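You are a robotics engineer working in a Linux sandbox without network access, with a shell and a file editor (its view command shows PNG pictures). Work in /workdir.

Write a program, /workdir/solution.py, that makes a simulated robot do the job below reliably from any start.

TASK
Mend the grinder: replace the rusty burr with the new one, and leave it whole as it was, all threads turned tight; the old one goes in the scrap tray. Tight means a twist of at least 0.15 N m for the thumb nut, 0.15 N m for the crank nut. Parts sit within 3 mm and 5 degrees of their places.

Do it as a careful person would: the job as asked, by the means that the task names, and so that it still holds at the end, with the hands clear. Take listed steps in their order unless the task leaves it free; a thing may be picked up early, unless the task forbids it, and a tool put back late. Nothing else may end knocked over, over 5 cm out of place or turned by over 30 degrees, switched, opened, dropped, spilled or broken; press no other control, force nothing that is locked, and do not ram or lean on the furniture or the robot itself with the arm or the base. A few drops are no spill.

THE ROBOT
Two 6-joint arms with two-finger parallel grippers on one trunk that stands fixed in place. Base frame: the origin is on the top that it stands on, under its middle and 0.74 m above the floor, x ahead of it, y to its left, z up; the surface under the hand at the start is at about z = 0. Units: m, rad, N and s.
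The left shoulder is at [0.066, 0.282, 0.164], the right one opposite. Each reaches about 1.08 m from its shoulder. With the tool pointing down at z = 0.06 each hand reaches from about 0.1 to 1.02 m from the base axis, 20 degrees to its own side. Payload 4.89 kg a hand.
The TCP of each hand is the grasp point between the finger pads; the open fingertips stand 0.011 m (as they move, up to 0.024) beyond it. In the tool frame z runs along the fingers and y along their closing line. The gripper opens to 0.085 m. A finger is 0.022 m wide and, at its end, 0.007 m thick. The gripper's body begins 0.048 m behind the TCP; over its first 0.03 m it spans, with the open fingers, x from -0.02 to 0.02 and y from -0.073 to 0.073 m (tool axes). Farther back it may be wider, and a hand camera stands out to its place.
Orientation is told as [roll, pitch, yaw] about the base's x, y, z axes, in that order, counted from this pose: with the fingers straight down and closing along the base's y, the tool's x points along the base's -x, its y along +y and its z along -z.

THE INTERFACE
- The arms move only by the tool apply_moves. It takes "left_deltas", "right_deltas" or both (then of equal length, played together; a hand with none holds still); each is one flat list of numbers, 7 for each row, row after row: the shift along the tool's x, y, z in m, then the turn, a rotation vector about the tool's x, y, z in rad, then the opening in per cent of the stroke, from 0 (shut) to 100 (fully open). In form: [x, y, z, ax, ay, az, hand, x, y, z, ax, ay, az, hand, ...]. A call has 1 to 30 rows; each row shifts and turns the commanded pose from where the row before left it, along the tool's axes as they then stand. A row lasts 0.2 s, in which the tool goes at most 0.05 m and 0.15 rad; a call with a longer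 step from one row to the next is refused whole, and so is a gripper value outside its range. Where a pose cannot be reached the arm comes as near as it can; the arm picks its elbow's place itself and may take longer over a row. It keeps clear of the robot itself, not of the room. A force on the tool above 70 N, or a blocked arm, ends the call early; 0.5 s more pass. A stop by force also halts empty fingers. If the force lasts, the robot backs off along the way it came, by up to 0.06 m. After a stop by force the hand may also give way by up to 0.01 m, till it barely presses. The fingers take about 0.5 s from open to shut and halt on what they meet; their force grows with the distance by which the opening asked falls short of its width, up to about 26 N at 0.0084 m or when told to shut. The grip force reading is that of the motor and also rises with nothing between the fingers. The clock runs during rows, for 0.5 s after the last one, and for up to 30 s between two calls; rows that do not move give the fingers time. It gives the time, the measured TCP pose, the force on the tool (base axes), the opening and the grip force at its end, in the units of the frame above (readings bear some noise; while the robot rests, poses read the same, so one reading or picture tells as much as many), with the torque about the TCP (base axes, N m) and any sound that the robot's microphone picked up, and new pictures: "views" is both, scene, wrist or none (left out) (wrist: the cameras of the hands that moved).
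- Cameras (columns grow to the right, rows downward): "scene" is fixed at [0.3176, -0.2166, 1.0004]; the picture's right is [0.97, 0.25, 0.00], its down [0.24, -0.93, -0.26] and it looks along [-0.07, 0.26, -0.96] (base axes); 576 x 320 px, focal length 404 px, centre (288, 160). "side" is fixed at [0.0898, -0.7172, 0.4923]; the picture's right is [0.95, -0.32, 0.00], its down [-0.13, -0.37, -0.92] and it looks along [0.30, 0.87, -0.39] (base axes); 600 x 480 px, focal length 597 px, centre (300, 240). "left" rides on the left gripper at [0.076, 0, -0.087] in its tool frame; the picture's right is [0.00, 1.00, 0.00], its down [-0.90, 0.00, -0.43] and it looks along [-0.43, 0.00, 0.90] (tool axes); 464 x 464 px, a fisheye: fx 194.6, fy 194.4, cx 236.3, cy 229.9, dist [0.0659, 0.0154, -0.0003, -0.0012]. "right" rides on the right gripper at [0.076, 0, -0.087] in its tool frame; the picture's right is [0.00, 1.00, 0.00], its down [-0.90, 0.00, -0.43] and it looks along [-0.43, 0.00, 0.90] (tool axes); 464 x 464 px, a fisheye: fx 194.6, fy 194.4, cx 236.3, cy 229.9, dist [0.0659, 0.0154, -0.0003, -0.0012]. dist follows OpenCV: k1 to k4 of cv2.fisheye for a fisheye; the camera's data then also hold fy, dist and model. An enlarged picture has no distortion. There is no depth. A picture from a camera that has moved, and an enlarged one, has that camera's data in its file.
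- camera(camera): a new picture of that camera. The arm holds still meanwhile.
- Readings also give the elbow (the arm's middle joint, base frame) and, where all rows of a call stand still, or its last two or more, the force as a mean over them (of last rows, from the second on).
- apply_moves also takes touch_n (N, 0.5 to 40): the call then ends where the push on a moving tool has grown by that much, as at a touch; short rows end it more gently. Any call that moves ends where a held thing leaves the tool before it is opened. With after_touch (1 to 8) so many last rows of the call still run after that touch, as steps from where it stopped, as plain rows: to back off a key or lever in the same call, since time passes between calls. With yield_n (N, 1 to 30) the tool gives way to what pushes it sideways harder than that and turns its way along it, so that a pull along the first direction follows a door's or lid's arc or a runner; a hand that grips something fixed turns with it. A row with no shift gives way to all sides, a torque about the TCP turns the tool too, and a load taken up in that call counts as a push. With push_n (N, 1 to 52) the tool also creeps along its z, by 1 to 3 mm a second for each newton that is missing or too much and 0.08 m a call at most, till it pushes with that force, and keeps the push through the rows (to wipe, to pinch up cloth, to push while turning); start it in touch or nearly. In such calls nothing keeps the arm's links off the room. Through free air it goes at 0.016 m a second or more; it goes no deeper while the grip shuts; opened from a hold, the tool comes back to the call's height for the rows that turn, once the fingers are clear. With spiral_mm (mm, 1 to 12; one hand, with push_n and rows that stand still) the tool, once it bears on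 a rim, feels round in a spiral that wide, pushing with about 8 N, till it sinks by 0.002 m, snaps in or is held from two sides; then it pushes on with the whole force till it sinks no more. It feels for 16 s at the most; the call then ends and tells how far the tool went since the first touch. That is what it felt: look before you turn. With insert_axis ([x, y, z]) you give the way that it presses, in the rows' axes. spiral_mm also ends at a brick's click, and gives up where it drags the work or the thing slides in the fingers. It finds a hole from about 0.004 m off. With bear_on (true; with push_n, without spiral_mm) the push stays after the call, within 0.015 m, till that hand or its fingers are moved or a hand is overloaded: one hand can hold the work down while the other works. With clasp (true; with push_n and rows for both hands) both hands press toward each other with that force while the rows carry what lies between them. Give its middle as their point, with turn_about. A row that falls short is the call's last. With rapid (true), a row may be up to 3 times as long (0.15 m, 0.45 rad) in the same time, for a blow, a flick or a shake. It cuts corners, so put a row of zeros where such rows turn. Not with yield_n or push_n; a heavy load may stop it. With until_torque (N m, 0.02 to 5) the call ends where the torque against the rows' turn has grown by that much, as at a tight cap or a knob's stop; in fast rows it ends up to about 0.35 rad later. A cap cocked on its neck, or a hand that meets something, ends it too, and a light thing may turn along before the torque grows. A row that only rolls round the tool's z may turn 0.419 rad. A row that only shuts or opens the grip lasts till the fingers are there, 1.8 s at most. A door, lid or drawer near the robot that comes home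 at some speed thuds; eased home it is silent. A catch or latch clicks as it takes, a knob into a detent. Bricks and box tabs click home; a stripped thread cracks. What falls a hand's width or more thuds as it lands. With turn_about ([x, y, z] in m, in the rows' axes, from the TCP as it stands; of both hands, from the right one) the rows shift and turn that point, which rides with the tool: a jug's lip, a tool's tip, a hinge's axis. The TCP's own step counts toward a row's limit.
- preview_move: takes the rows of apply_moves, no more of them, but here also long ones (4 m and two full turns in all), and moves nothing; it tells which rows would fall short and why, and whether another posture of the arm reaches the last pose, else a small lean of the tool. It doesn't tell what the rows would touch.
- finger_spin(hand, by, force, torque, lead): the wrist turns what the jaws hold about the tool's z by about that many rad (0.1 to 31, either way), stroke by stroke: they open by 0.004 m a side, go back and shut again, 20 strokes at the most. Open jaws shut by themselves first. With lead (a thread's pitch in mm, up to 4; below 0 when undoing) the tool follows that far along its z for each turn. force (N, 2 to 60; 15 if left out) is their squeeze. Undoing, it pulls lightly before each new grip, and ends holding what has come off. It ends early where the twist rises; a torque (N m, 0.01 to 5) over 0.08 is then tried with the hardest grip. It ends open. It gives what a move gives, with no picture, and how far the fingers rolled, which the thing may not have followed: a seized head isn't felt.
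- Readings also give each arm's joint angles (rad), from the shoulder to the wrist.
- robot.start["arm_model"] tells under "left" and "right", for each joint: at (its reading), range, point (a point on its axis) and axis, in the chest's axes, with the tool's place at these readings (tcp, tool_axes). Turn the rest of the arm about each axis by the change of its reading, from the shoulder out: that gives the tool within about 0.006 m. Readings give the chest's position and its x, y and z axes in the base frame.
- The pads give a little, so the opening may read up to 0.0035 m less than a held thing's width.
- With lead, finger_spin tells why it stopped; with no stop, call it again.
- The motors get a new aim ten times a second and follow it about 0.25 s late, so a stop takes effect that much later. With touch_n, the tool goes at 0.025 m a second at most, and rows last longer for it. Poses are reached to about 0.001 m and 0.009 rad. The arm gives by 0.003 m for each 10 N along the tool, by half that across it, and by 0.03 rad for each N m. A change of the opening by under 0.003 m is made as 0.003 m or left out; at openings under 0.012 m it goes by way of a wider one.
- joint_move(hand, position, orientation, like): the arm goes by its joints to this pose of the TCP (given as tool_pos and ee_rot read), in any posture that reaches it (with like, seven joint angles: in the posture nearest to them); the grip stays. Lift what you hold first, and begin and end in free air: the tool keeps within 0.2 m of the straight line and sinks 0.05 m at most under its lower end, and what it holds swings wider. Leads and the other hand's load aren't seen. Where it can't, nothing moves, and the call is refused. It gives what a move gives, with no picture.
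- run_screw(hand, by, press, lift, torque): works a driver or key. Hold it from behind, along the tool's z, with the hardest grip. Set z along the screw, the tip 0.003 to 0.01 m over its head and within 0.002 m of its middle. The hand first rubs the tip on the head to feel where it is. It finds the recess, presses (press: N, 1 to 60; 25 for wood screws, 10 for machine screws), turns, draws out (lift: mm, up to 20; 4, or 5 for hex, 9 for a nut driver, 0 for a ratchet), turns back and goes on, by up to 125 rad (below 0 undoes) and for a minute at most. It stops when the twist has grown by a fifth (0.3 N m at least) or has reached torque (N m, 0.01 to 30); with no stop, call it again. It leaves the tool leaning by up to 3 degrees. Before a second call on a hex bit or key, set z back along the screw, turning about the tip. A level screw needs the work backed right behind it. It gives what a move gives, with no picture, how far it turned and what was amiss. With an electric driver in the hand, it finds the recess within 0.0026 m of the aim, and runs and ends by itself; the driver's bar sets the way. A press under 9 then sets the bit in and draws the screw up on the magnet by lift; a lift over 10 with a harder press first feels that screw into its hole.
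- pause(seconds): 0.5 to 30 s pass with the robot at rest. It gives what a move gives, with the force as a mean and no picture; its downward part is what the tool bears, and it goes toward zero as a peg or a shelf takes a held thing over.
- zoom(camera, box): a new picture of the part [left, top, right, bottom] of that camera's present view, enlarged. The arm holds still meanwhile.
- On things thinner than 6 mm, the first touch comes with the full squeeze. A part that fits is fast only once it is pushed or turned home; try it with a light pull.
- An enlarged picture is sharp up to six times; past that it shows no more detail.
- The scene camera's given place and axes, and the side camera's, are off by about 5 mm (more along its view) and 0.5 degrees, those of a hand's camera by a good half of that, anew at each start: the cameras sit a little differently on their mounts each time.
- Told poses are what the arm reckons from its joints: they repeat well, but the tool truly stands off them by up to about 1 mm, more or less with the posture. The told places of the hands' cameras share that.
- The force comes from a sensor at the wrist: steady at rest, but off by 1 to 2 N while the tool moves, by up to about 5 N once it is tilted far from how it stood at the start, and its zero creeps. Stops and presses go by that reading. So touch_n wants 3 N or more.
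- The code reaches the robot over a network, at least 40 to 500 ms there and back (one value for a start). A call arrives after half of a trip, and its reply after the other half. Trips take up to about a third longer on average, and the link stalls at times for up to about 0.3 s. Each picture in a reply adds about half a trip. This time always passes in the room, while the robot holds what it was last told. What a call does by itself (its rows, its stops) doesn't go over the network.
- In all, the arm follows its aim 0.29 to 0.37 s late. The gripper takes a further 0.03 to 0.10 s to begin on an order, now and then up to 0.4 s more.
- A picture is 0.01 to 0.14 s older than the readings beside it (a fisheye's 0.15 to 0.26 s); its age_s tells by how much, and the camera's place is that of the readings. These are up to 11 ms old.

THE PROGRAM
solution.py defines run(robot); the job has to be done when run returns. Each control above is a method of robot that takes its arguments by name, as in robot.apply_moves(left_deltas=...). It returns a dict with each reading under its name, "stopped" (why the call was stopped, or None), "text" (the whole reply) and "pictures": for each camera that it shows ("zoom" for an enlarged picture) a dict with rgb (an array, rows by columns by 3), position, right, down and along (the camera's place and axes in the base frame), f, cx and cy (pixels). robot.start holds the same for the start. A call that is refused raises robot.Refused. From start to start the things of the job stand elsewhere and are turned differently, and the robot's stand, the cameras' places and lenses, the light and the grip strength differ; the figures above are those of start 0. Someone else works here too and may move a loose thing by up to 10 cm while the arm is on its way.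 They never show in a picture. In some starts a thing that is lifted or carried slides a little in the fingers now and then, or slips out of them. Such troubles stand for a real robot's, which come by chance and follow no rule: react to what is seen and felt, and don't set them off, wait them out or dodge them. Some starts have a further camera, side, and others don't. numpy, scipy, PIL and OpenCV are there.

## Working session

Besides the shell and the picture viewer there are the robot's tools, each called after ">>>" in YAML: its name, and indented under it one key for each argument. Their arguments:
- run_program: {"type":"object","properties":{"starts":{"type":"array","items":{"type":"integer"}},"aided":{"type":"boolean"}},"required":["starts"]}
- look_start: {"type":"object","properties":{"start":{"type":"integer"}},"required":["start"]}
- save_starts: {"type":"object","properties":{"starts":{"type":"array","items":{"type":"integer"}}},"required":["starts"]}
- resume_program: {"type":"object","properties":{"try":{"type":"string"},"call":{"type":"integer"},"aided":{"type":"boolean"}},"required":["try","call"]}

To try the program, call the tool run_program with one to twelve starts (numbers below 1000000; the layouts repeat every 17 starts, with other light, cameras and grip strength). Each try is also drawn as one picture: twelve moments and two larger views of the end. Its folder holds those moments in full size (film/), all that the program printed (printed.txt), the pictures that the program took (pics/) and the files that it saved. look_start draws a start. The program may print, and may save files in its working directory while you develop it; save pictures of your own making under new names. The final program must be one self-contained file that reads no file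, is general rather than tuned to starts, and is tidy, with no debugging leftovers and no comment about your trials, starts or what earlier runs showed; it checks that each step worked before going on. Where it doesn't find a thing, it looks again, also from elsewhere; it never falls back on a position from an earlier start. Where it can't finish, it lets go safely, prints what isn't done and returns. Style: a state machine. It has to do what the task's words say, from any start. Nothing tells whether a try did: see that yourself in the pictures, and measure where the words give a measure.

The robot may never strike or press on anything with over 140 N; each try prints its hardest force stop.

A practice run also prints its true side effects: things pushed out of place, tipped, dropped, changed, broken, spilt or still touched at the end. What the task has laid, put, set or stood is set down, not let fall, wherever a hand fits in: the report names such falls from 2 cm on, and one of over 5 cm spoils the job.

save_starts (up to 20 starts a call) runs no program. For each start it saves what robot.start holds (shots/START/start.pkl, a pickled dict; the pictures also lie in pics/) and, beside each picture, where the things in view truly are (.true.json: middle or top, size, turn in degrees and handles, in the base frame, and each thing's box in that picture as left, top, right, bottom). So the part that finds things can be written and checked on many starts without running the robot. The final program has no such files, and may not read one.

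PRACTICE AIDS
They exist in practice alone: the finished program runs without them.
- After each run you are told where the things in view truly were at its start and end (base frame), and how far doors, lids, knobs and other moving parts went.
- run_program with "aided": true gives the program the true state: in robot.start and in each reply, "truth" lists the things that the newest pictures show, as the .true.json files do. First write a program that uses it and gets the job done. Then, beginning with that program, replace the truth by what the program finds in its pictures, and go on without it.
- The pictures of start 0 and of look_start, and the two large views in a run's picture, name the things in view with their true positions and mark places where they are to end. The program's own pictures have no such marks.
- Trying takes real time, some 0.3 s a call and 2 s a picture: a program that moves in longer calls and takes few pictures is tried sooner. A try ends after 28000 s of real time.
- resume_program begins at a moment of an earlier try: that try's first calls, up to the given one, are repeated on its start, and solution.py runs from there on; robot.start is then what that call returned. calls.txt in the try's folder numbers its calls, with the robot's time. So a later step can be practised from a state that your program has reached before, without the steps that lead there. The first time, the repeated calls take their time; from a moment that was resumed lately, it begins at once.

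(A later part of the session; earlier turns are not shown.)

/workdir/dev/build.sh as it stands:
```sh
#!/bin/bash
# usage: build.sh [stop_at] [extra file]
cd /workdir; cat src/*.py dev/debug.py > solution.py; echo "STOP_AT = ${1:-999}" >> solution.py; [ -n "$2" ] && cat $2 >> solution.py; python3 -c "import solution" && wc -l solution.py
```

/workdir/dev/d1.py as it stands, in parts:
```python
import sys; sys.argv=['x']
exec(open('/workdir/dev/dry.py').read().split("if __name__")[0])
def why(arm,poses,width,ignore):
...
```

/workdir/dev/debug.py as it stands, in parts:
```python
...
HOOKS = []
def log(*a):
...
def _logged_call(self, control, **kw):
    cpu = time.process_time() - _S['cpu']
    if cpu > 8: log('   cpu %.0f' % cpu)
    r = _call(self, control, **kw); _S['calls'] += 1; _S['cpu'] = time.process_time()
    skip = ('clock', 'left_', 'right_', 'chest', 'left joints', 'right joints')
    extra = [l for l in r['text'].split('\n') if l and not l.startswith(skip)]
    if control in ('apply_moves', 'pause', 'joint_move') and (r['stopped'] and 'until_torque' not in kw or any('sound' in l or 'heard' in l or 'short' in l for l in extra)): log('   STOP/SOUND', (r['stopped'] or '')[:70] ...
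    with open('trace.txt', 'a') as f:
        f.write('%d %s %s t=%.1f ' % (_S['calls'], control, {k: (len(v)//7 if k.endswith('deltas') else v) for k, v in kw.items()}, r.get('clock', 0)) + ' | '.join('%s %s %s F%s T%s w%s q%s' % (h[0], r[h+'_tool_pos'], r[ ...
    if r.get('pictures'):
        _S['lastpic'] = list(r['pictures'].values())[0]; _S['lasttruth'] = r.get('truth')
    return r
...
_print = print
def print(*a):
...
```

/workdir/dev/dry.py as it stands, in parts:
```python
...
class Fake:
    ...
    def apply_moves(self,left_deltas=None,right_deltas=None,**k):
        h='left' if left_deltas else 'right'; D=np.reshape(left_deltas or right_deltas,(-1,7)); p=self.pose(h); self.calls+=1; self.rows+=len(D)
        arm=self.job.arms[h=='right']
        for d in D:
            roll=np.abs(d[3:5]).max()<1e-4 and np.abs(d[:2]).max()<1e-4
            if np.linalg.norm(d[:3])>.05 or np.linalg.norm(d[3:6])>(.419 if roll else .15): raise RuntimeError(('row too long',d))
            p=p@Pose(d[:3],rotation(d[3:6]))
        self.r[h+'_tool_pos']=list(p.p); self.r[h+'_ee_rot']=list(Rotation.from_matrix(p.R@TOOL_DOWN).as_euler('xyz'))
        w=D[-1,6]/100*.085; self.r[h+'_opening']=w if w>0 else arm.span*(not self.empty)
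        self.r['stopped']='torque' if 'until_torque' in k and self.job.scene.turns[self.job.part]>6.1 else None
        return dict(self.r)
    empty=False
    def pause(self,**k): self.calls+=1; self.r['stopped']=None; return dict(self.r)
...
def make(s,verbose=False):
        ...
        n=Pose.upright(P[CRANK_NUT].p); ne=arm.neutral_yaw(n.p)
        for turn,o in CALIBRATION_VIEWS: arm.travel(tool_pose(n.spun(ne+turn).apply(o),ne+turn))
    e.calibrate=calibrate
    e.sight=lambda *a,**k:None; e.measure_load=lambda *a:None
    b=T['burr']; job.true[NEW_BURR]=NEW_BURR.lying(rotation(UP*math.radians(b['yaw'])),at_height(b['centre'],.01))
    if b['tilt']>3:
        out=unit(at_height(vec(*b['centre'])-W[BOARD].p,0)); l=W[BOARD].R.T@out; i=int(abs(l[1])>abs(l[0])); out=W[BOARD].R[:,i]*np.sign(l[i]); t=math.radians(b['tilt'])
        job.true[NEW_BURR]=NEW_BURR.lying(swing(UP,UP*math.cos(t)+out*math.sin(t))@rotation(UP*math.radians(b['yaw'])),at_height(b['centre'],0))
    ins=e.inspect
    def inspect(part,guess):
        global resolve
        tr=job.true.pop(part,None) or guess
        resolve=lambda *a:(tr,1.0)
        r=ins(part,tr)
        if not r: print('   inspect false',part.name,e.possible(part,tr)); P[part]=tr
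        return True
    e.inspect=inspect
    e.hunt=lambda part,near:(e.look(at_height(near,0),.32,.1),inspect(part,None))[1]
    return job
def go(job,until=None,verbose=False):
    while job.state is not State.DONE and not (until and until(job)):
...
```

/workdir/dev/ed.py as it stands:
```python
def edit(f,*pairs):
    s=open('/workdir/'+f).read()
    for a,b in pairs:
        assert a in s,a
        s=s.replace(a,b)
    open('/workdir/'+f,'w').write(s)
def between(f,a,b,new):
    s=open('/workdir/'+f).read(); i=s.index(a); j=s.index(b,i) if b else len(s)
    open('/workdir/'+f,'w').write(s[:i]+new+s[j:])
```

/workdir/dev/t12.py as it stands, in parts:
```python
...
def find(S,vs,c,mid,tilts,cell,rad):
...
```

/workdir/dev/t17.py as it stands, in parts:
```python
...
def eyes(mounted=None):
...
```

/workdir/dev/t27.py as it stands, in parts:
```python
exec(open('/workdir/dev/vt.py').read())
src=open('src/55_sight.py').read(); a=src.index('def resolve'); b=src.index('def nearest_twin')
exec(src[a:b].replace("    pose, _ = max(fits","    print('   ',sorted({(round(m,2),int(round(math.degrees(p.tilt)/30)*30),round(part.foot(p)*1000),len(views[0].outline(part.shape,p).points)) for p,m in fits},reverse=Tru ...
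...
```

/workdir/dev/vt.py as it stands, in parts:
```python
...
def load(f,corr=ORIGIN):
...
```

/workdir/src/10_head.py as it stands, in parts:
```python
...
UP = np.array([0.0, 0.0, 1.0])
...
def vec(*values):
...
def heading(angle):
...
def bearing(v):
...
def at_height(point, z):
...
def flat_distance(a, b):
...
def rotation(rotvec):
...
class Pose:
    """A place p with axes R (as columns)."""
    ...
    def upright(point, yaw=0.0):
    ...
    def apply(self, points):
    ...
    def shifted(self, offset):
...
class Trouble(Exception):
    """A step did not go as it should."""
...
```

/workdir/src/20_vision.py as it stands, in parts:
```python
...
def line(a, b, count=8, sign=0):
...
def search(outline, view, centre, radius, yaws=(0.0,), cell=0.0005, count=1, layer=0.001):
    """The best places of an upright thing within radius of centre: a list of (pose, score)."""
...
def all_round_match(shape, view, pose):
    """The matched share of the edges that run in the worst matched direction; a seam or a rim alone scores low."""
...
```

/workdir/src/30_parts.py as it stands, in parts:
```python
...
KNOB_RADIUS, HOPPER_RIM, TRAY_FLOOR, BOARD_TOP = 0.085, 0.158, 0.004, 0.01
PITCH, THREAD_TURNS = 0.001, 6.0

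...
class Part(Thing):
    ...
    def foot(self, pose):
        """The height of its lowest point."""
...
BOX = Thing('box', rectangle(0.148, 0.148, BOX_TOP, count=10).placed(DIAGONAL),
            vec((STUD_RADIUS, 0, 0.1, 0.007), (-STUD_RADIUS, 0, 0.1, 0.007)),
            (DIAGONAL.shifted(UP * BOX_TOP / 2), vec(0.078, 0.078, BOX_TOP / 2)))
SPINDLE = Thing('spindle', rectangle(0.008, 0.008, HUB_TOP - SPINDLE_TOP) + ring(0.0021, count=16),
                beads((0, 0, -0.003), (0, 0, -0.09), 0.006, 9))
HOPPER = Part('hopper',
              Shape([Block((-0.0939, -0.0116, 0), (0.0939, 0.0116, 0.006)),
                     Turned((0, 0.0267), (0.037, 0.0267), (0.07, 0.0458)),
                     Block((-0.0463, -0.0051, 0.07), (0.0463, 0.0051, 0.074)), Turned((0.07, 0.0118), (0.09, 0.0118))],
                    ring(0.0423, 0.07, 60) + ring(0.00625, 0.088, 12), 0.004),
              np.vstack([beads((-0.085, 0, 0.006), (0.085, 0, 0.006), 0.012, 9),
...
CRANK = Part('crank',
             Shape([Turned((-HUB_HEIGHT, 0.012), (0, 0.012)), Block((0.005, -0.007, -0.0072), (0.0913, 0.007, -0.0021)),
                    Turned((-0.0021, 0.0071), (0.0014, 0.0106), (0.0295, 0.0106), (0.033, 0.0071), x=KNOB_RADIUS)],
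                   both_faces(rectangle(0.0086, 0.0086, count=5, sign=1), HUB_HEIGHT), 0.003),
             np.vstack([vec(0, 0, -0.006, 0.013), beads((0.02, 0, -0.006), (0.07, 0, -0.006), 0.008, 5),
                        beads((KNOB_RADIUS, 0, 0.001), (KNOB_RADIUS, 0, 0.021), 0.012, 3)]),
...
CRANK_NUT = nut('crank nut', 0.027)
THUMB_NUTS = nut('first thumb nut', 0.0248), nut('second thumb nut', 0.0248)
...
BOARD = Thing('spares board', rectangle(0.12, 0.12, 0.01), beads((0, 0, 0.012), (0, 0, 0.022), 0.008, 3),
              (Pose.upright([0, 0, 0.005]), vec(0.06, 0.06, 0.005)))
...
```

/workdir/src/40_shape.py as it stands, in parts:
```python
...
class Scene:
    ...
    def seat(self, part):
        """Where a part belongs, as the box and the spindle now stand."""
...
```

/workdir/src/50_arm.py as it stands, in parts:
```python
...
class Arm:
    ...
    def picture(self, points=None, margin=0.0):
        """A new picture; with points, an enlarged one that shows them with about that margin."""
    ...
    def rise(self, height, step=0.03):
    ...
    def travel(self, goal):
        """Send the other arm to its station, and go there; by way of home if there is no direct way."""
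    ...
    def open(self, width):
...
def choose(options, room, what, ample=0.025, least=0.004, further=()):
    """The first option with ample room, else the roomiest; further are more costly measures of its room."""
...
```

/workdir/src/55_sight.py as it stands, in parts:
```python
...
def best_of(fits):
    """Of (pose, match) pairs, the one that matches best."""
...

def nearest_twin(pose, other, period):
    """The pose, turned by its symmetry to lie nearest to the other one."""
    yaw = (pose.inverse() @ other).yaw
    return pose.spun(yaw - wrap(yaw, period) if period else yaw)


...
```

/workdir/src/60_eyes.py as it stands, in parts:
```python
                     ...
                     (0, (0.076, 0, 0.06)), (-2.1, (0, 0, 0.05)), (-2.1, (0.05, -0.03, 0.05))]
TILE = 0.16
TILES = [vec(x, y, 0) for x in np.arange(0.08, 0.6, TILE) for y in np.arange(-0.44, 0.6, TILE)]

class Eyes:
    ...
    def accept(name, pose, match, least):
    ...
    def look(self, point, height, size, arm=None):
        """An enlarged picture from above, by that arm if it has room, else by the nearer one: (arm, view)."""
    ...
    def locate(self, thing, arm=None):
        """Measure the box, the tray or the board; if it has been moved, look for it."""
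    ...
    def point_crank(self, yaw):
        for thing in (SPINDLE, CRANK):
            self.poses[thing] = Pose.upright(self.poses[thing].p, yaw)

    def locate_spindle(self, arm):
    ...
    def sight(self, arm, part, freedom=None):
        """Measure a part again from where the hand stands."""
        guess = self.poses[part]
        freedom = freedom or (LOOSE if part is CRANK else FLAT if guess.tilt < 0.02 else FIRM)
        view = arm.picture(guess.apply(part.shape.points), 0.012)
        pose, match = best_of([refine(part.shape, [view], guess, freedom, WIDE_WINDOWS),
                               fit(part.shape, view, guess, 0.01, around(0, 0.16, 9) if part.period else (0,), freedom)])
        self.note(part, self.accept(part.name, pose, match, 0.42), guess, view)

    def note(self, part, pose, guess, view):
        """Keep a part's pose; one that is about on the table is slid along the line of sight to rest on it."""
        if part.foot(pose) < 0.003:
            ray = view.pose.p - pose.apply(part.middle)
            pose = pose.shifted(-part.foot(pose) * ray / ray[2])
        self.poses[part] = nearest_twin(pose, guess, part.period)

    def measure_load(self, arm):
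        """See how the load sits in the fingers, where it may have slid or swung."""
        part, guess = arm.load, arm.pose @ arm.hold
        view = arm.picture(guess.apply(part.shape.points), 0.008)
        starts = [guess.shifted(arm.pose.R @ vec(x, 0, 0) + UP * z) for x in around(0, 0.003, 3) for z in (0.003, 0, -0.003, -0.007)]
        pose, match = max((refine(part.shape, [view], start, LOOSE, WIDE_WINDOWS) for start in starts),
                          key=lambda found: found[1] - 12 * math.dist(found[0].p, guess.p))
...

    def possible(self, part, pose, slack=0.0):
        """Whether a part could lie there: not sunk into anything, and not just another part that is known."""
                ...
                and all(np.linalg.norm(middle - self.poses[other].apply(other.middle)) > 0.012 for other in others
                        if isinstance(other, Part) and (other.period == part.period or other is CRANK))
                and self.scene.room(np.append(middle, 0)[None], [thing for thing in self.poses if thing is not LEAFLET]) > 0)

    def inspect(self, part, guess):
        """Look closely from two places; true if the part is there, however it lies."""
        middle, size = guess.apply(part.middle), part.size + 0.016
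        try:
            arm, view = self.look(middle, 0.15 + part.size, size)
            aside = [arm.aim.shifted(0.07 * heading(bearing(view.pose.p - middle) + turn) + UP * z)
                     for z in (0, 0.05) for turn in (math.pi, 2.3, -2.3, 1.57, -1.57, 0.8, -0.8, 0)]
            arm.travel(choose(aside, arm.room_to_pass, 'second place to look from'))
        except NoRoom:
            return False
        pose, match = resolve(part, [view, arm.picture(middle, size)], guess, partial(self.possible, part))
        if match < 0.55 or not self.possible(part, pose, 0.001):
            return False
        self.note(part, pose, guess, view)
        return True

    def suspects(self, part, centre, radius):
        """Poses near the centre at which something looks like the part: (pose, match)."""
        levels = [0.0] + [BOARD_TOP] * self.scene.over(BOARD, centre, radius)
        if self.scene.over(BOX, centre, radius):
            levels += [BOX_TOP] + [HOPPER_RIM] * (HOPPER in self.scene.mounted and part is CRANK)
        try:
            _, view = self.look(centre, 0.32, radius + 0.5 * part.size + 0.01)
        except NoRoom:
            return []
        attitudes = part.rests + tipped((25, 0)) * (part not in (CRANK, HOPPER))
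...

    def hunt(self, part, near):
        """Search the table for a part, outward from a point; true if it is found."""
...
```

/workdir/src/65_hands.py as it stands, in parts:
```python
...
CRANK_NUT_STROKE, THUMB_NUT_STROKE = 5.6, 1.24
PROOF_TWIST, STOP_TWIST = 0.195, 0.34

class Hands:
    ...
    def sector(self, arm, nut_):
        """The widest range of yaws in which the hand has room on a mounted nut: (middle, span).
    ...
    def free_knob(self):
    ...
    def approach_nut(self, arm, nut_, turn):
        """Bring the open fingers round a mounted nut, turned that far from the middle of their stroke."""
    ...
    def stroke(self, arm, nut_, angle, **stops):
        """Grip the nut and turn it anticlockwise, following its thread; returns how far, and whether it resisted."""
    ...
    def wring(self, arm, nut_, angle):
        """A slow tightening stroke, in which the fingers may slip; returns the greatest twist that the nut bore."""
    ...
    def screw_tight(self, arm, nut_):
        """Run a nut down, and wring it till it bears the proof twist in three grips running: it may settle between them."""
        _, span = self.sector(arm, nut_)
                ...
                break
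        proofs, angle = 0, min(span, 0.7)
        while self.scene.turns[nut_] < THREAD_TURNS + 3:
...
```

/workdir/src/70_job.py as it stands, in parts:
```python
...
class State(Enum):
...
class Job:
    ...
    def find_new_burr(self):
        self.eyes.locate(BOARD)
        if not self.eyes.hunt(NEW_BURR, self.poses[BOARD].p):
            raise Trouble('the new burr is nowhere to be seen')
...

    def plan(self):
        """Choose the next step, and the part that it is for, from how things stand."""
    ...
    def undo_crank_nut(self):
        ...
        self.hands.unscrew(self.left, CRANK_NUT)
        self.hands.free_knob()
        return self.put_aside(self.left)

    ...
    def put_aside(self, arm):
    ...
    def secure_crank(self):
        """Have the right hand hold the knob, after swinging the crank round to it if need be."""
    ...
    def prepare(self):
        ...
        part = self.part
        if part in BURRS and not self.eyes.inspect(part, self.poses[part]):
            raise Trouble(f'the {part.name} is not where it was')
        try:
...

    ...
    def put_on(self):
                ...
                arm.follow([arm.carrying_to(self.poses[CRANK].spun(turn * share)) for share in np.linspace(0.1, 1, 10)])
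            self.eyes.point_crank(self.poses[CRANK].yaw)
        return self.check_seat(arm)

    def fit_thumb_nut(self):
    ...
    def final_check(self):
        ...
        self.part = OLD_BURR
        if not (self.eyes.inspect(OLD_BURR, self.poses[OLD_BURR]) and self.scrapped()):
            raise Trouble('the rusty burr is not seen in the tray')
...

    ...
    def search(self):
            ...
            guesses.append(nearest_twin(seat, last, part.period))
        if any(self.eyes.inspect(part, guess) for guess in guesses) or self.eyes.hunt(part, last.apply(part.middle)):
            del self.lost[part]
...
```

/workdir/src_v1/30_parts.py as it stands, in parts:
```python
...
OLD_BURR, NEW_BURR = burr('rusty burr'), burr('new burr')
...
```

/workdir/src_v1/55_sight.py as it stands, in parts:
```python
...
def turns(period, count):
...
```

```bash
cd /workdir && python3 - <<'E'
exec(open('dev/ed.py').read())
between('src/60_eyes.py','    def inspect(','    def suspects(','''    def inspect(self, part, guess):
        """Look closely from two places for a part that lies anyhow near the guess: (pose, how sure)."""
        middle, size = guess.apply(part.middle), part.size + 0.016
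        try:
            arm, view = self.look(middle, 0.15 + part.size, size)
            aside = [arm.aim.shifted(0.07 * heading(bearing(view.pose.p - middle) + turn) + UP * z)
                     for z in (0, 0.05) for turn in (math.pi, 2.3, -2.3, 1.57, -1.57, 0.8, -0.8, 0)]
            arm.travel(choose(aside, arm.room_to_pass, 'second place to look from'))
        except NoRoom:
            return guess, 0.0
        views = view, arm.picture(middle, size)
        pose, _ = resolve(part, views, guess, partial(self.possible, part))
        sureness = np.mean([all_round_match(part.shape, view, pose) for view in views])
        return grounded(part, pose, view), sureness * self.possible(part, pose, 0.001)

    def confirm(self, part, guess, expected=True):
        """Whether the part is near the guess, where it is then noted. Less proof is needed of what is expected."""
        pose, sureness = self.inspect(part, guess)
        as_expected = expected and math.dist(pose.p, guess.p) < 0.005 and pose.axis @ guess.axis > 0.97
        if sureness < (0.32 if as_expected else SURE):
            return False
        self.poses[part] = nearest_twin(pose, guess, part.period)
        return True

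''')
between('src/60_eyes.py','    def hunt(',None,'''    def hunt(self, part, last):
        """Search the table for a part, outward from its last pose; true if it is found.

        The more of the table has been seen, the less proof is asked of the best find.
        """
        near = at_height(last.apply(part.middle), 0)
        tiles = sorted(TILES, key=lambda tile: flat_distance(tile, near))
        tried, best, sureness = [], None, 0.0
        for batch, enough in (([near], 0.44), (tiles[:4], 0.42), (tiles[4:12], 0.4), (tiles[12:], 0.35)):
            suspects = [suspect for tile in batch for suspect in self.suspects(part, tile, 0.6 * TILE)]
            limit = len(tried) + 1 + min(len(batch), 4)
            for pose, _ in sorted(suspects, key=lambda pair: -pair[1]):
                middle = pose.apply(part.middle)
                if sureness < SURE and len(tried) < limit and all(math.dist(middle, place) > 0.01 for place in tried):
                    tried.append(middle)
                    best, sureness = best_of([(best, sureness), self.inspect(part, pose)])
            if sureness >= enough:
                self.poses[part] = nearest_twin(best, last, part.period)
                return True
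        return False
''')
between('src/60_eyes.py','    def note(','    def measure_load(','')
edit('src/60_eyes.py',("        self.note(part, self.accept(part.name, pose, match, 0.42), guess, view)\n",
"        self.accept(part.name, pose, match, 0.4)\n        self.poses[part] = nearest_twin(grounded(part, pose, view), guess, part.period)\n"),
("TILE = 0.16\n","SURE = 0.5\nTILE = 0.16\n"),
("if isinstance(other, Part) and (other.period == part.period or other is CRANK))","if isinstance(other, Part) and other is not HOPPER)"),
("""        for thing in (SPINDLE, CRANK):
            self.poses[thing] = Pose.upright(self.poses[thing].p, yaw)
""","""        \"\"\"Note how the mounted crank points; without its nut it droops.\"\"\"
        self.poses[SPINDLE] = Pose.upright(self.poses[SPINDLE].p, yaw)
        droop = CRANK_DROOP * (self.scene.turns[CRANK_NUT] < THREAD_TURNS / 2)
        self.poses[CRANK] = self.scene.seat(CRANK) @ Pose(np.zeros(3), rotation(vec(0, droop, 0)))
"""))
edit('src/30_parts.py',("PITCH, THREAD_TURNS = 0.001, 6.0","PITCH, THREAD_TURNS, CRANK_DROOP = 0.001, 6.0, 0.12"))
edit('src/55_sight.py',("def nearest_twin(",'''def grounded(part, pose, view):
    """A part that is about on the table is slid along the line of sight to rest on it."""
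    if part.foot(pose) > 0.003:
        return pose
    ray = view.pose.p - pose.apply(part.middle)
    return pose.shifted(-part.foot(pose) * ray / ray[2])


def nearest_twin('''))
edit('src/70_job.py',("self.eyes.hunt(NEW_BURR, self.poses[BOARD].p)","self.eyes.hunt(NEW_BURR, self.poses[BOARD])"),
("not self.eyes.inspect(part, self.poses[part])","not self.eyes.confirm(part, self.poses[part])"),
("self.eyes.inspect(OLD_BURR,","self.eyes.confirm(OLD_BURR,"),
("""        if any(self.eyes.inspect(part, guess) for guess in guesses) or self.eyes.hunt(part, last.apply(part.middle)):""",
"""        if any(self.eyes.confirm(part, guess, guess is last) for guess in guesses) or self.eyes.hunt(part, last):"""))
between('dev/dry.py',"    ins=e.inspect","    return job\n","""    ins=e.inspect
    def inspect(part,guess):
        global resolve,all_round_match
        tr=job.true.pop(part,None) or guess
        resolve=lambda *a:(tr,1.0); all_round_match=lambda *a:1.0
        r=ins(part,tr)
        if not r[1]: print('   inspect false',part.name,e.possible(part,tr))
        return tr,1.0
    e.inspect=inspect
    e.hunt=lambda part,last:(e.look(at_height(last.p,0),.32,.1),e.confirm(part,last))[1]
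""")
edit('dev/dry.py',("        return dict(self.r)\n    empty","        self.r[h+'_torque']=[0,0,.3*(w==0 and self.job.scene.turns.get(self.job.part,0)>6)]\n        return dict(self.r)\n    empty"))
E
grep -h "^\[.*\] crank m" runs/024_start{2,7,18,20}/log.txt | cut -c1-130 | head -32; OMP_NUM_THREADS=1 python3 dev/dry.py 0,8 | cut -c1-150
```

```text
[14 26s] crank m=0.88 [350.1  59.2 207.4] yaw 172.2 tilt 0.0 d=[ 0.   0.1 -0. ] | T [0.347, 0.061, 0.207] 172.0 0
[64 108s] crank m=0.85 [348.   60.8 207.7] yaw 172.7 tilt 0.1 d=[0.  0.  0.1] | T [0.347, 0.061, 0.207] 172.0 0
[82 154s] crank m=0.85 [348.1  60.9 207.7] yaw 172.7 tilt 0.1 d=[-0.  -0.1  0.1] | T [0.347, 0.061, 0.207] 172.0 0
[111 194s] crank m=0.96 [412.9  21.1 207.4] yaw -55.9 tilt 0.1 d=[ 0.  0. -0.] | T [0.414, 0.02, 0.207] -55.0 0
[186 357s] crank m=0.86 [415.3  19.1 203.2] yaw -54.2 tilt 5.3 d=[ 0.5 -1.9 -0.4] | T [0.415, 0.019, 0.205] -54.0 5
[215 395s] crank m=0.78 [498.8 -99.4  18.7] yaw -85.2 tilt 3.6 d=[-0.4  1.3 -1.2] | T [0.499, -0.099, 0.02] -85.0 3
[1046 1688s] crank m=0.81 [498.8 -99.1  19. ] yaw -85.2 tilt 4.0 d=[ 0.2 -1.1 -1.5] | T [0.499, -0.099, 0.02] -85.0 3
[1078 1729s] crank m=0.79 [414.4  20.2 201.8] yaw -54.0 tilt 6.8 d=[ 1.7 -1.4  0.4] | T [0.414, 0.02, 0.203] -54.0 7
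[1084 1738s] crank m=0.75 [412.4  22.7 207.5] yaw -53.4 tilt 0.0 d=[-1.3  2.   0.6] | T [0.414, 0.02, 0.203] -54.0 7
[1125 1792s] crank m=0.98 [412.3  22.7 207.7] yaw -54.2 tilt 0.1 d=[-1.5  1.8  0.7] | T [0.414, 0.02, 0.203] -55.0 7
[1243 1984s] crank m=0.92 [411.   21.7 207.4] yaw -56.4 tilt 0.1 d=[-1.5  1.9  0.6] | T [0.412, 0.021, 0.207] -56.0 0
[1271 2019s] crank m=0.88 [345.6  61.2 207.7] yaw 173.3 tilt 0.1 d=[-1.5  1.9  0.7] | T [0.346, 0.061, 0.207] 173.0 0
[14 29s] crank m=0.67 [281.3  23.3 207.2] yaw -118.0 tilt 0.2 d=[ 0.  -0.  -0.2] | T [0.282, 0.024, 0.207] -118.0 0
[64 120s] crank m=0.67 [282.4  25.2 207.5] yaw -118.2 tilt 0.0 d=[ 0.1 -0.   0. ] | T [0.282, 0.024, 0.207] -118.0 0
[82 170s] crank m=0.85 [282.7  25.  207.8] yaw -117.3 tilt 0.2 d=[ 0.  -0.   0.2] | T [0.282, 0.024, 0.207] -118.0 0
[109 214s] crank m=0.94 [326.4  28.5 207.1] yaw -53.8 tilt 0.3 d=[ 0.   0.  -0.2] | T [0.328, 0.028, 0.207] -54.0 0
[192 402s] crank m=0.75 [329.1  27.2 203.7] yaw -52.3 tilt 5.3 d=[ 0.7 -1.3  0.1] | T [0.329, 0.027, 0.205] -52.0 5
[224 448s] crank m=0.74 [376.8 -68.5  21.5] yaw -177.2 tilt 2.1 d=[2.5 2.1 0.1] | T [0.376, -0.069, 0.02] -177.0 3
[1058 1850s] crank m=0.79 [376.5 -69.9  18.7] yaw -177.2 tilt 4.0 d=[-0.2 -1.2 -1.4] | T [0.376, -0.069, 0.02] -177.0 3
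[1087 1896s] crank m=0.70 [325.7  28.9 204.1] yaw -50.8 tilt 1.8 d=[-1.1  0.5 -0.9] | T [0.327, 0.027, 0.205] -51.0 5
[1094 1913s] crank m=0.78 [326.1  28.9 207.6] yaw -50.8 tilt 0.1 d=[ 1.1 -1.5  2.1] | T [0.327, 0.027, 0.205] -51.0 5
[1137 1973s] crank m=0.83 [325.9  28.9 207.7] yaw -50.4 tilt 0.1 d=[ 1.2 -1.4  2.2] | T [0.328, 0.027, 0.205] -51.0 4
[1247 2171s] crank m=0.60 [326.4  29.2 207.3] yaw -49.9 tilt 0.1 d=[ 1.2 -1.4  1.9] | T [0.327, 0.028, 0.207] -51.0 0
[1275 2210s] crank m=0.84 [279.6  24.8 207.8] yaw -119.0 tilt 0.1 d=[ 1.1 -1.4  2.2] | T [0.279, 0.024, 0.207] -119.0 0
[14 31s] crank m=0.95 [216.8  19.3 207.3] yaw -177.4 tilt 0.1 d=[-0.   0.  -0.1] | T [0.214, 0.022, 0.207] -177.0 0
[64 124s] crank m=0.92 [215.5  22.1 207.6] yaw -177.2 tilt 0.1 d=[-0.   0.1  0.1] | T [0.214, 0.022, 0.207] -177.0 0
[82 174s] crank m=0.91 [215.5  21.9 207.6] yaw -177.1 tilt 0.1 d=[ 0.  -0.1  0.1] | T [0.214, 0.022, 0.207] -177.0 0
[112 222s] crank m=0.99 [280.  -10.6 207.8] yaw -56.6 tilt 0.2 d=[-0.1 -0.1  0.2] | T [0.28, -0.011, 0.207] -56.0 0
[187 398s] crank m=0.70 [282.3 -12.  205.9] yaw -54.1 tilt 4.9 d=[ 0.9 -1.3  1.2] | T [0.282, -0.012, 0.204] -54.0 7
[219 446s] crank m=0.80 [348.6 177.1  21.4] yaw -146.5 tilt 1.6 d=[0.1 0.5 0. ] | T [0.348, 0.177, 0.02] -147.0 3
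[1041 1921s] crank m=0.83 [348.4 176.9  19.1] yaw -146.4 tilt 4.0 d=[-0.1 -0.2 -0.8] | T [0.348, 0.177, 0.02] -147.0 3
[1067 1962s] crank m=0.84 [282.4 -11.1 203.2] yaw -52.9 tilt 5.3 d=[ 1.5 -1.5  0.7] | T [0.282, -0.011, 0.204] -53.0 5
start 0
The grinder is mended.
  calls 932 rows 4019 troubles 0 6s [('l', 'f', np.float64(0.47)), ('r', 'f', np.float64(1.24)), ('l', 's', np.float64(1.24))]
start 8
The grinder is mended.
  calls 1451 rows 4128 troubles 0 6s [('l', 'f', np.float64(1.24)), ('l', 's', np.float64(0.31)), ('r', 's', np.float64(0.31))]
```

```bash
cd /workdir && python3 - <<'E'
exec(open('dev/ed.py').read())
edit('src/70_job.py',("""        self.hands.free_knob()
        return self.put_aside(self.left)""","""        self.eyes.point_crank(self.poses[CRANK].yaw)
        self.hands.free_knob()
        return self.put_aside(self.left)"""))
E
cat > tmp/x_strip.py <<'E'
def _go(h, arm, n, extra):
    _, span = h.sector(arm, n); span = min(span, 1.24)
    h.approach_nut(arm, n, -span / 2); h.stroke(arm, n, span); arm.open(n.width + .008)
    h.screw_tight(arm, n); log('TIGHT')
    for _ in range(extra): h.wring(arm, n, min(span, .7))
    arm.open(0.04); arm.rise(0.05)
def _hook(job):
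    if job.state is State.UNDO_CRANK_NUT:
        job.secure_crank(); _go(job.hands, job.left, CRANK_NUT, 9); job.hands.free_knob()
        for n in THUMB_NUTS:
            arm, _ = job.hands.plan(n, job.poses[n], []); job.eyes.locate(BOX, arm); _go(job.hands, arm, n, 4)
        raise RuntimeError('end')
HOOKS.append(_hook)
E
dev/build.sh 999 tmp/x_strip.py
```

```text
2381 solution.py
```

>>> run_program:
  starts: [25,28]
  aided: true

```text
start 25: the program ran to its end; ended at 666 s after 493 calls; force stops 0; side effects: none; picture: runs/028_start25/film.png
truly, at the start (base frame, m): grinder box middle [0.211, 0.058, 0.053], turned -22.0 degrees; grounds box middle [0.202, 0.035, 0.035], turned -22.0 degrees; grinder spindle middle [0.211, 0.058, 0.137], turned -67.0 degrees; burr middle [0.199, 0.29, 0.022], turned 173.0 degrees; grinder hopper middle [0.211, 0.058, 0.133], turned 23.0 degrees; grinder crank middle [0.228, 0.019, 0.207], turned -67.0 degrees; thumb nut middle [0.136, 0.027, 0.101], turned -22.0 degrees; thumb nut middle [0.287, 0.09, 0.101], turned -22.0 degrees; crank nut middle [0.212, 0.058, 0.205], turned -67.0 degrees; rusty burr middle [0.211, 0.058, 0.107], turned -67.0 degrees; grinder scrap top [0.264, -0.161, 0.004], turned -122.0 degrees; grinder leaflet middle [0.555, 0.003, 0.133], turned -101.0 degrees; scrap tray middle [0.264, -0.161, 0.013], turned -122.0 degrees
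truly, at the end (base frame, m): grinder box middle [0.212, 0.059, 0.053], turned -23.0 degrees; grounds box middle [0.202, 0.036, 0.035], turned -23.0 degrees; grinder spindle middle [0.212, 0.059, 0.137], turned -74.0 degrees; burr middle [0.199, 0.29, 0.022], turned 173.0 degrees; grinder hopper middle [0.212, 0.059, 0.133], turned 22.0 degrees; grinder crank middle [0.227, 0.019, 0.207], turned -70.0 degrees; thumb nut middle [0.136, 0.028, 0.101], turned -34.0 degrees; thumb nut middle [0.288, 0.09, 0.101], turned -48.0 degrees; crank nut middle [0.212, 0.058, 0.205], turned 125.0 degrees; grinder scrap top [0.264, -0.161, 0.004], turned -122.0 degrees; scrap tray middle [0.264, -0.161, 0.013], turned -122.0 degrees; spares board middle [0.243, 0.365, 0.013], turned -74.0 degrees; grinder leaflet middle [0.555, 0.003, 0.133], turned -101.0 degrees
truly, parts that move: brown mailer right inner wall turns from 90 (shut) to 0 (open) degrees: 0 at the start, 0 to 0 on the way, 0 at the end; brown mailer left outer wall turns from 90 (shut) to 0 (open) degrees: 0 at the start, 0 to 0 on the way, 0 at the end; brown mailer left inner wall turns from 90 (shut) to 0 (open) degrees: 0 at the start, 0 to 0 on the way, 0 at the end
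FAIL State.UNDO_CRANK_NUT RuntimeError('end') calls 493

start 28: the program ran to its end; ended at 798 s after 554 calls; force stops 0; side effects: none; picture: runs/028_start28/film.png
truly, at the start (base frame, m): grinder box middle [0.199, 0.055, 0.053], turned -155.0 degrees; grounds box middle [0.189, 0.078, 0.035], turned -155.0 degrees; grinder spindle middle [0.199, 0.055, 0.137], turned 160.0 degrees; burr middle [0.212, 0.3, 0.025], turned -43.0 degrees; grinder hopper middle [0.199, 0.055, 0.133], turned -110.0 degrees; grinder crank middle [0.159, 0.07, 0.207], turned 160.0 degrees; thumb nut middle [0.227, 0.132, 0.101], turned -155.0 degrees; thumb nut middle [0.172, -0.022, 0.101], turned -155.0 degrees; crank nut middle [0.199, 0.055, 0.205], turned 160.0 degrees; rusty burr middle [0.199, 0.055, 0.107], turned 160.0 degrees; grinder scrap top [0.243, -0.175, 0.004], turned -52.0 degrees; grinder leaflet middle [0.538, 0.061, 0.133], turned -82.0 degrees
truly, at the end (base frame, m): grinder box middle [0.199, 0.056, 0.053], turned -155.0 degrees; grinder spindle middle [0.199, 0.055, 0.137], turned -51.0 degrees; burr middle [0.212, 0.3, 0.025], turned -43.0 degrees; grinder hopper middle [0.199, 0.056, 0.133], turned -110.0 degrees; grinder crank middle [0.228, 0.024, 0.207], turned -48.0 degrees; thumb nut middle [0.227, 0.133, 0.101], turned 178.0 degrees; thumb nut middle [0.171, -0.022, 0.101], turned 178.0 degrees; crank nut middle [0.199, 0.055, 0.204], turned 146.0 degrees; rusty burr middle [0.199, 0.055, 0.107], turned -51.0 degrees; grinder scrap top [0.243, -0.175, 0.004], turned -52.0 degrees; scrap tray middle [0.243, -0.175, 0.013], turned -52.0 degrees; spares board middle [0.172, 0.281, 0.013], turned -91.0 degrees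; brown mailer lid middle [0.392, 0.05, -0.106], turned to -0.0 degrees (shut 90.0, open 0.0); grinder leaflet middle [0.538, 0.061, 0.133], turned -82.0 degrees
truly, parts that move: brown mailer lid turns from 90 (shut) to 0 (open) degrees: -0 at the start, -0 to -0 on the way, -0 at the end
FAIL State.UNDO_CRANK_NUT RuntimeError('end') calls 554
```

```bash
cd /workdir && cat > dev/wr.py <<'E'
import re,glob,sys
for f in sorted(glob.glob('runs/%s_*/log.txt'%sys.argv[1])):
    out=[];prev=None;line=[]
    for l in list(open(f))+['']:
        m=re.search(r'wring (\S+) turns (\S+) peak (\S+)(?: \| .* nut z \S+ yaw (\S+) \| .* z \S+ yaw (\S+))?',l)
        if m:
            y=float(m[4] or 0)-float(m[5] or 0); d=0 if prev is None else (y-prev+180)%360-180; prev=y
            out.append(('%d:'%-d if m[4] else '')+m[3].replace('0.','.'))
        elif 'TIGHT' in l: out.append('T')
        elif 'heard' in l: line.append('('+l.split('heard')[1][2:8]+')')
        elif out: line.append(' '.join(out)); out=[]; prev=None
    print(f[9:-8],' | '.join(line))
E
python3 dev/wr.py 028
```

```text
start25 0:.05 28:.21 38:.13 38:.19 38:.32 30:.41 3:.39 T 2:.38 1:.29 2:.32 2:.35 2:.32 2:.35 3:.31 3:.36 1:.41 | 0:.03 33:.18 13:.30 1:.30 2:.21 T 1:.30 1:.30 1:.30 1:.36 | 0:.11 10:.22 1:.25 0:.21 T 0:.18 1:.22 0:.20 0:.20
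start28 0:.03 40:.36 36:.13 27:.20 29:.29 28:.39 T 18:.45 2:.38 2:.39 3:.36 3:.43 3:.35 2:.41 1:.37 2:.44 | 0:.03 32:.15 15:.38 2:.34 1:.31 T 1:.30 2:.36 1:.35 1:.31 | 0:.04 32:.16 15:.38 2:.35 1:.32 T 2:.35 1:.34 1:.32 1:.29
```

```bash
cd /workdir && python3 - <<'E'
exec(open('dev/ed.py').read())
between('src/65_hands.py',"        proofs, angle = 0, min(span, 0.7)",None,'''        twists = [0.0]
        while self.scene.turns[nut_] < THREAD_TURNS + 3:
            twists.append(self.wring(arm, nut_, min(span, 0.7)))
            if min(twists[-3:]) >= 1.3 * TIGHT or min(twists[-10:]) >= TIGHT:
                self.scene.turns[nut_] = THREAD_TURNS
                return
        raise Trouble(f'the {nut_.name} does not grow tight')
''')
edit('src/65_hands.py',("PROOF_TWIST, STOP_TWIST = 0.195, 0.34","TIGHT, STOP_TWIST = 0.15, 0.34"),
('"""Run a nut down, and wring it till it bears the proof twist in three grips running: it may settle between them."""','"""Run a nut down, and wring it till it is tight in several grips running; it may settle between them."""'))
E
grep -B1 -A0 "held thing left" runs/02[34]_*/trace.txt | grep "held thing" | sed 's/trace.txt//; s/| r .*stopped in/ /; s/F\[.*q[-0-9.]* //' | cut -c1-150
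cat > tmp/x_drop.py <<'E'
_D = dict(rng=None, plan=None, seen={}, left=None)
_take = Arm.take
def _take2(self, part):
    if _D['rng'] is None:
        _D['rng'] = r = np.random.default_rng(int(abs(sum(self.link.robot.start['right_tool_pos']) + sum(self.link.robot.start['pictures']['scene']['position'])) * 1e5))
        C = [(p, n) for p in (CRANK_NUT, CRANK, *THUMB_NUTS, HOPPER) for n in (1, 2)] + [(OLD_BURR, 1), (NEW_BURR, 1), (NEW_BURR, 1)]
        _D['plan'] = [C[i] for i in r.choice(len(C), 3, replace=False)]
    if self.load is None:
        n = _D['seen'][part] = _D['seen'].get(part, 0) + 1
        _D['left'] = int(_D['rng'].integers(3, 16)) if (part, n) in _D['plan'] else None
    _take(self, part)
Arm.take = _take2
_play = Arm.play
def _play2(self, poses, widths=None, **stops):
    if self.load and _D['left'] is not None and widths is None and not stops:
        k = _D['left']; _D['left'] -= len(poses)
        if _D['left'] <= 0:
            _D['left'] = None; k = max(k, 1); log('DROP', self.load.name, poses[k - 1].p)
            _play(self, poses[:k], [0.0] * max(k - 2, 0) + [self.span + .006] * min(k, 2)); _play(self, [self.aim] * 3, [self.span + .006] * 3); _play(self, [self.aim], [0.0])
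            return 'dropped'
    return _play(self, poses, widths, **stops)
Arm.play = _play2
def print(*a):
    log('PRINT', *a)
    if str(a[0]).startswith(('The g', 'Not')): _print(str(a[0])[:60])
E
dev/build.sh 999 tmp/x_drop.py
```

```text
runs/023_start12/:612 apply_moves {'left_deltas': 15} t=1043.4 l [0.1761, -0.05, 0.1984] [0.0, 0.0, -1.067]   row 5 (left hand): the held thing left t
runs/023_start18/:1123 apply_moves {'left_deltas': 30} t=2036.0 l [0.3751, 0.1247, 0.1985] [0.002, -0.005, -1.569]   row 5 (left hand): the held thing
runs/023_start2/:299 apply_moves {'left_deltas': 11} t=545.6 l [0.3396, 0.1439, 0.181] [0.002, -0.009, -1.658]   row 5 (left hand): the held thing lef
runs/023_start2/:794 apply_moves {'left_deltas': 20} t=1423.9 l [0.2588, 0.3784, 0.2806] [-0.012, 0.871, 0.227]   row 9 (left hand): the held thing le
runs/024_start18/:1098 apply_moves {'left_deltas': 30} t=2008.4 l [0.3654, 0.1146, 0.281] [0.0, 0.003, -1.271]   row 11 (left hand): the held thing le
runs/024_start20/:1044 apply_moves {'left_deltas': 26} t=2079.5 l [0.369, -0.1383, 0.1789] [-0.018, 0.071, 1.185]   row 5 (left hand): the held thing 
runs/024_start31/:608 apply_moves {'left_deltas': 17} t=1046.5 l [0.1497, 0.1753, 0.2394] [-0.003, -0.002, 0.302]   row 4 (left hand): the held thing 
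2393 solution.py
```

```bash
cd /workdir && cp tmp/x_drop.py dev/x_drop.py
```

```text
(no output)
```

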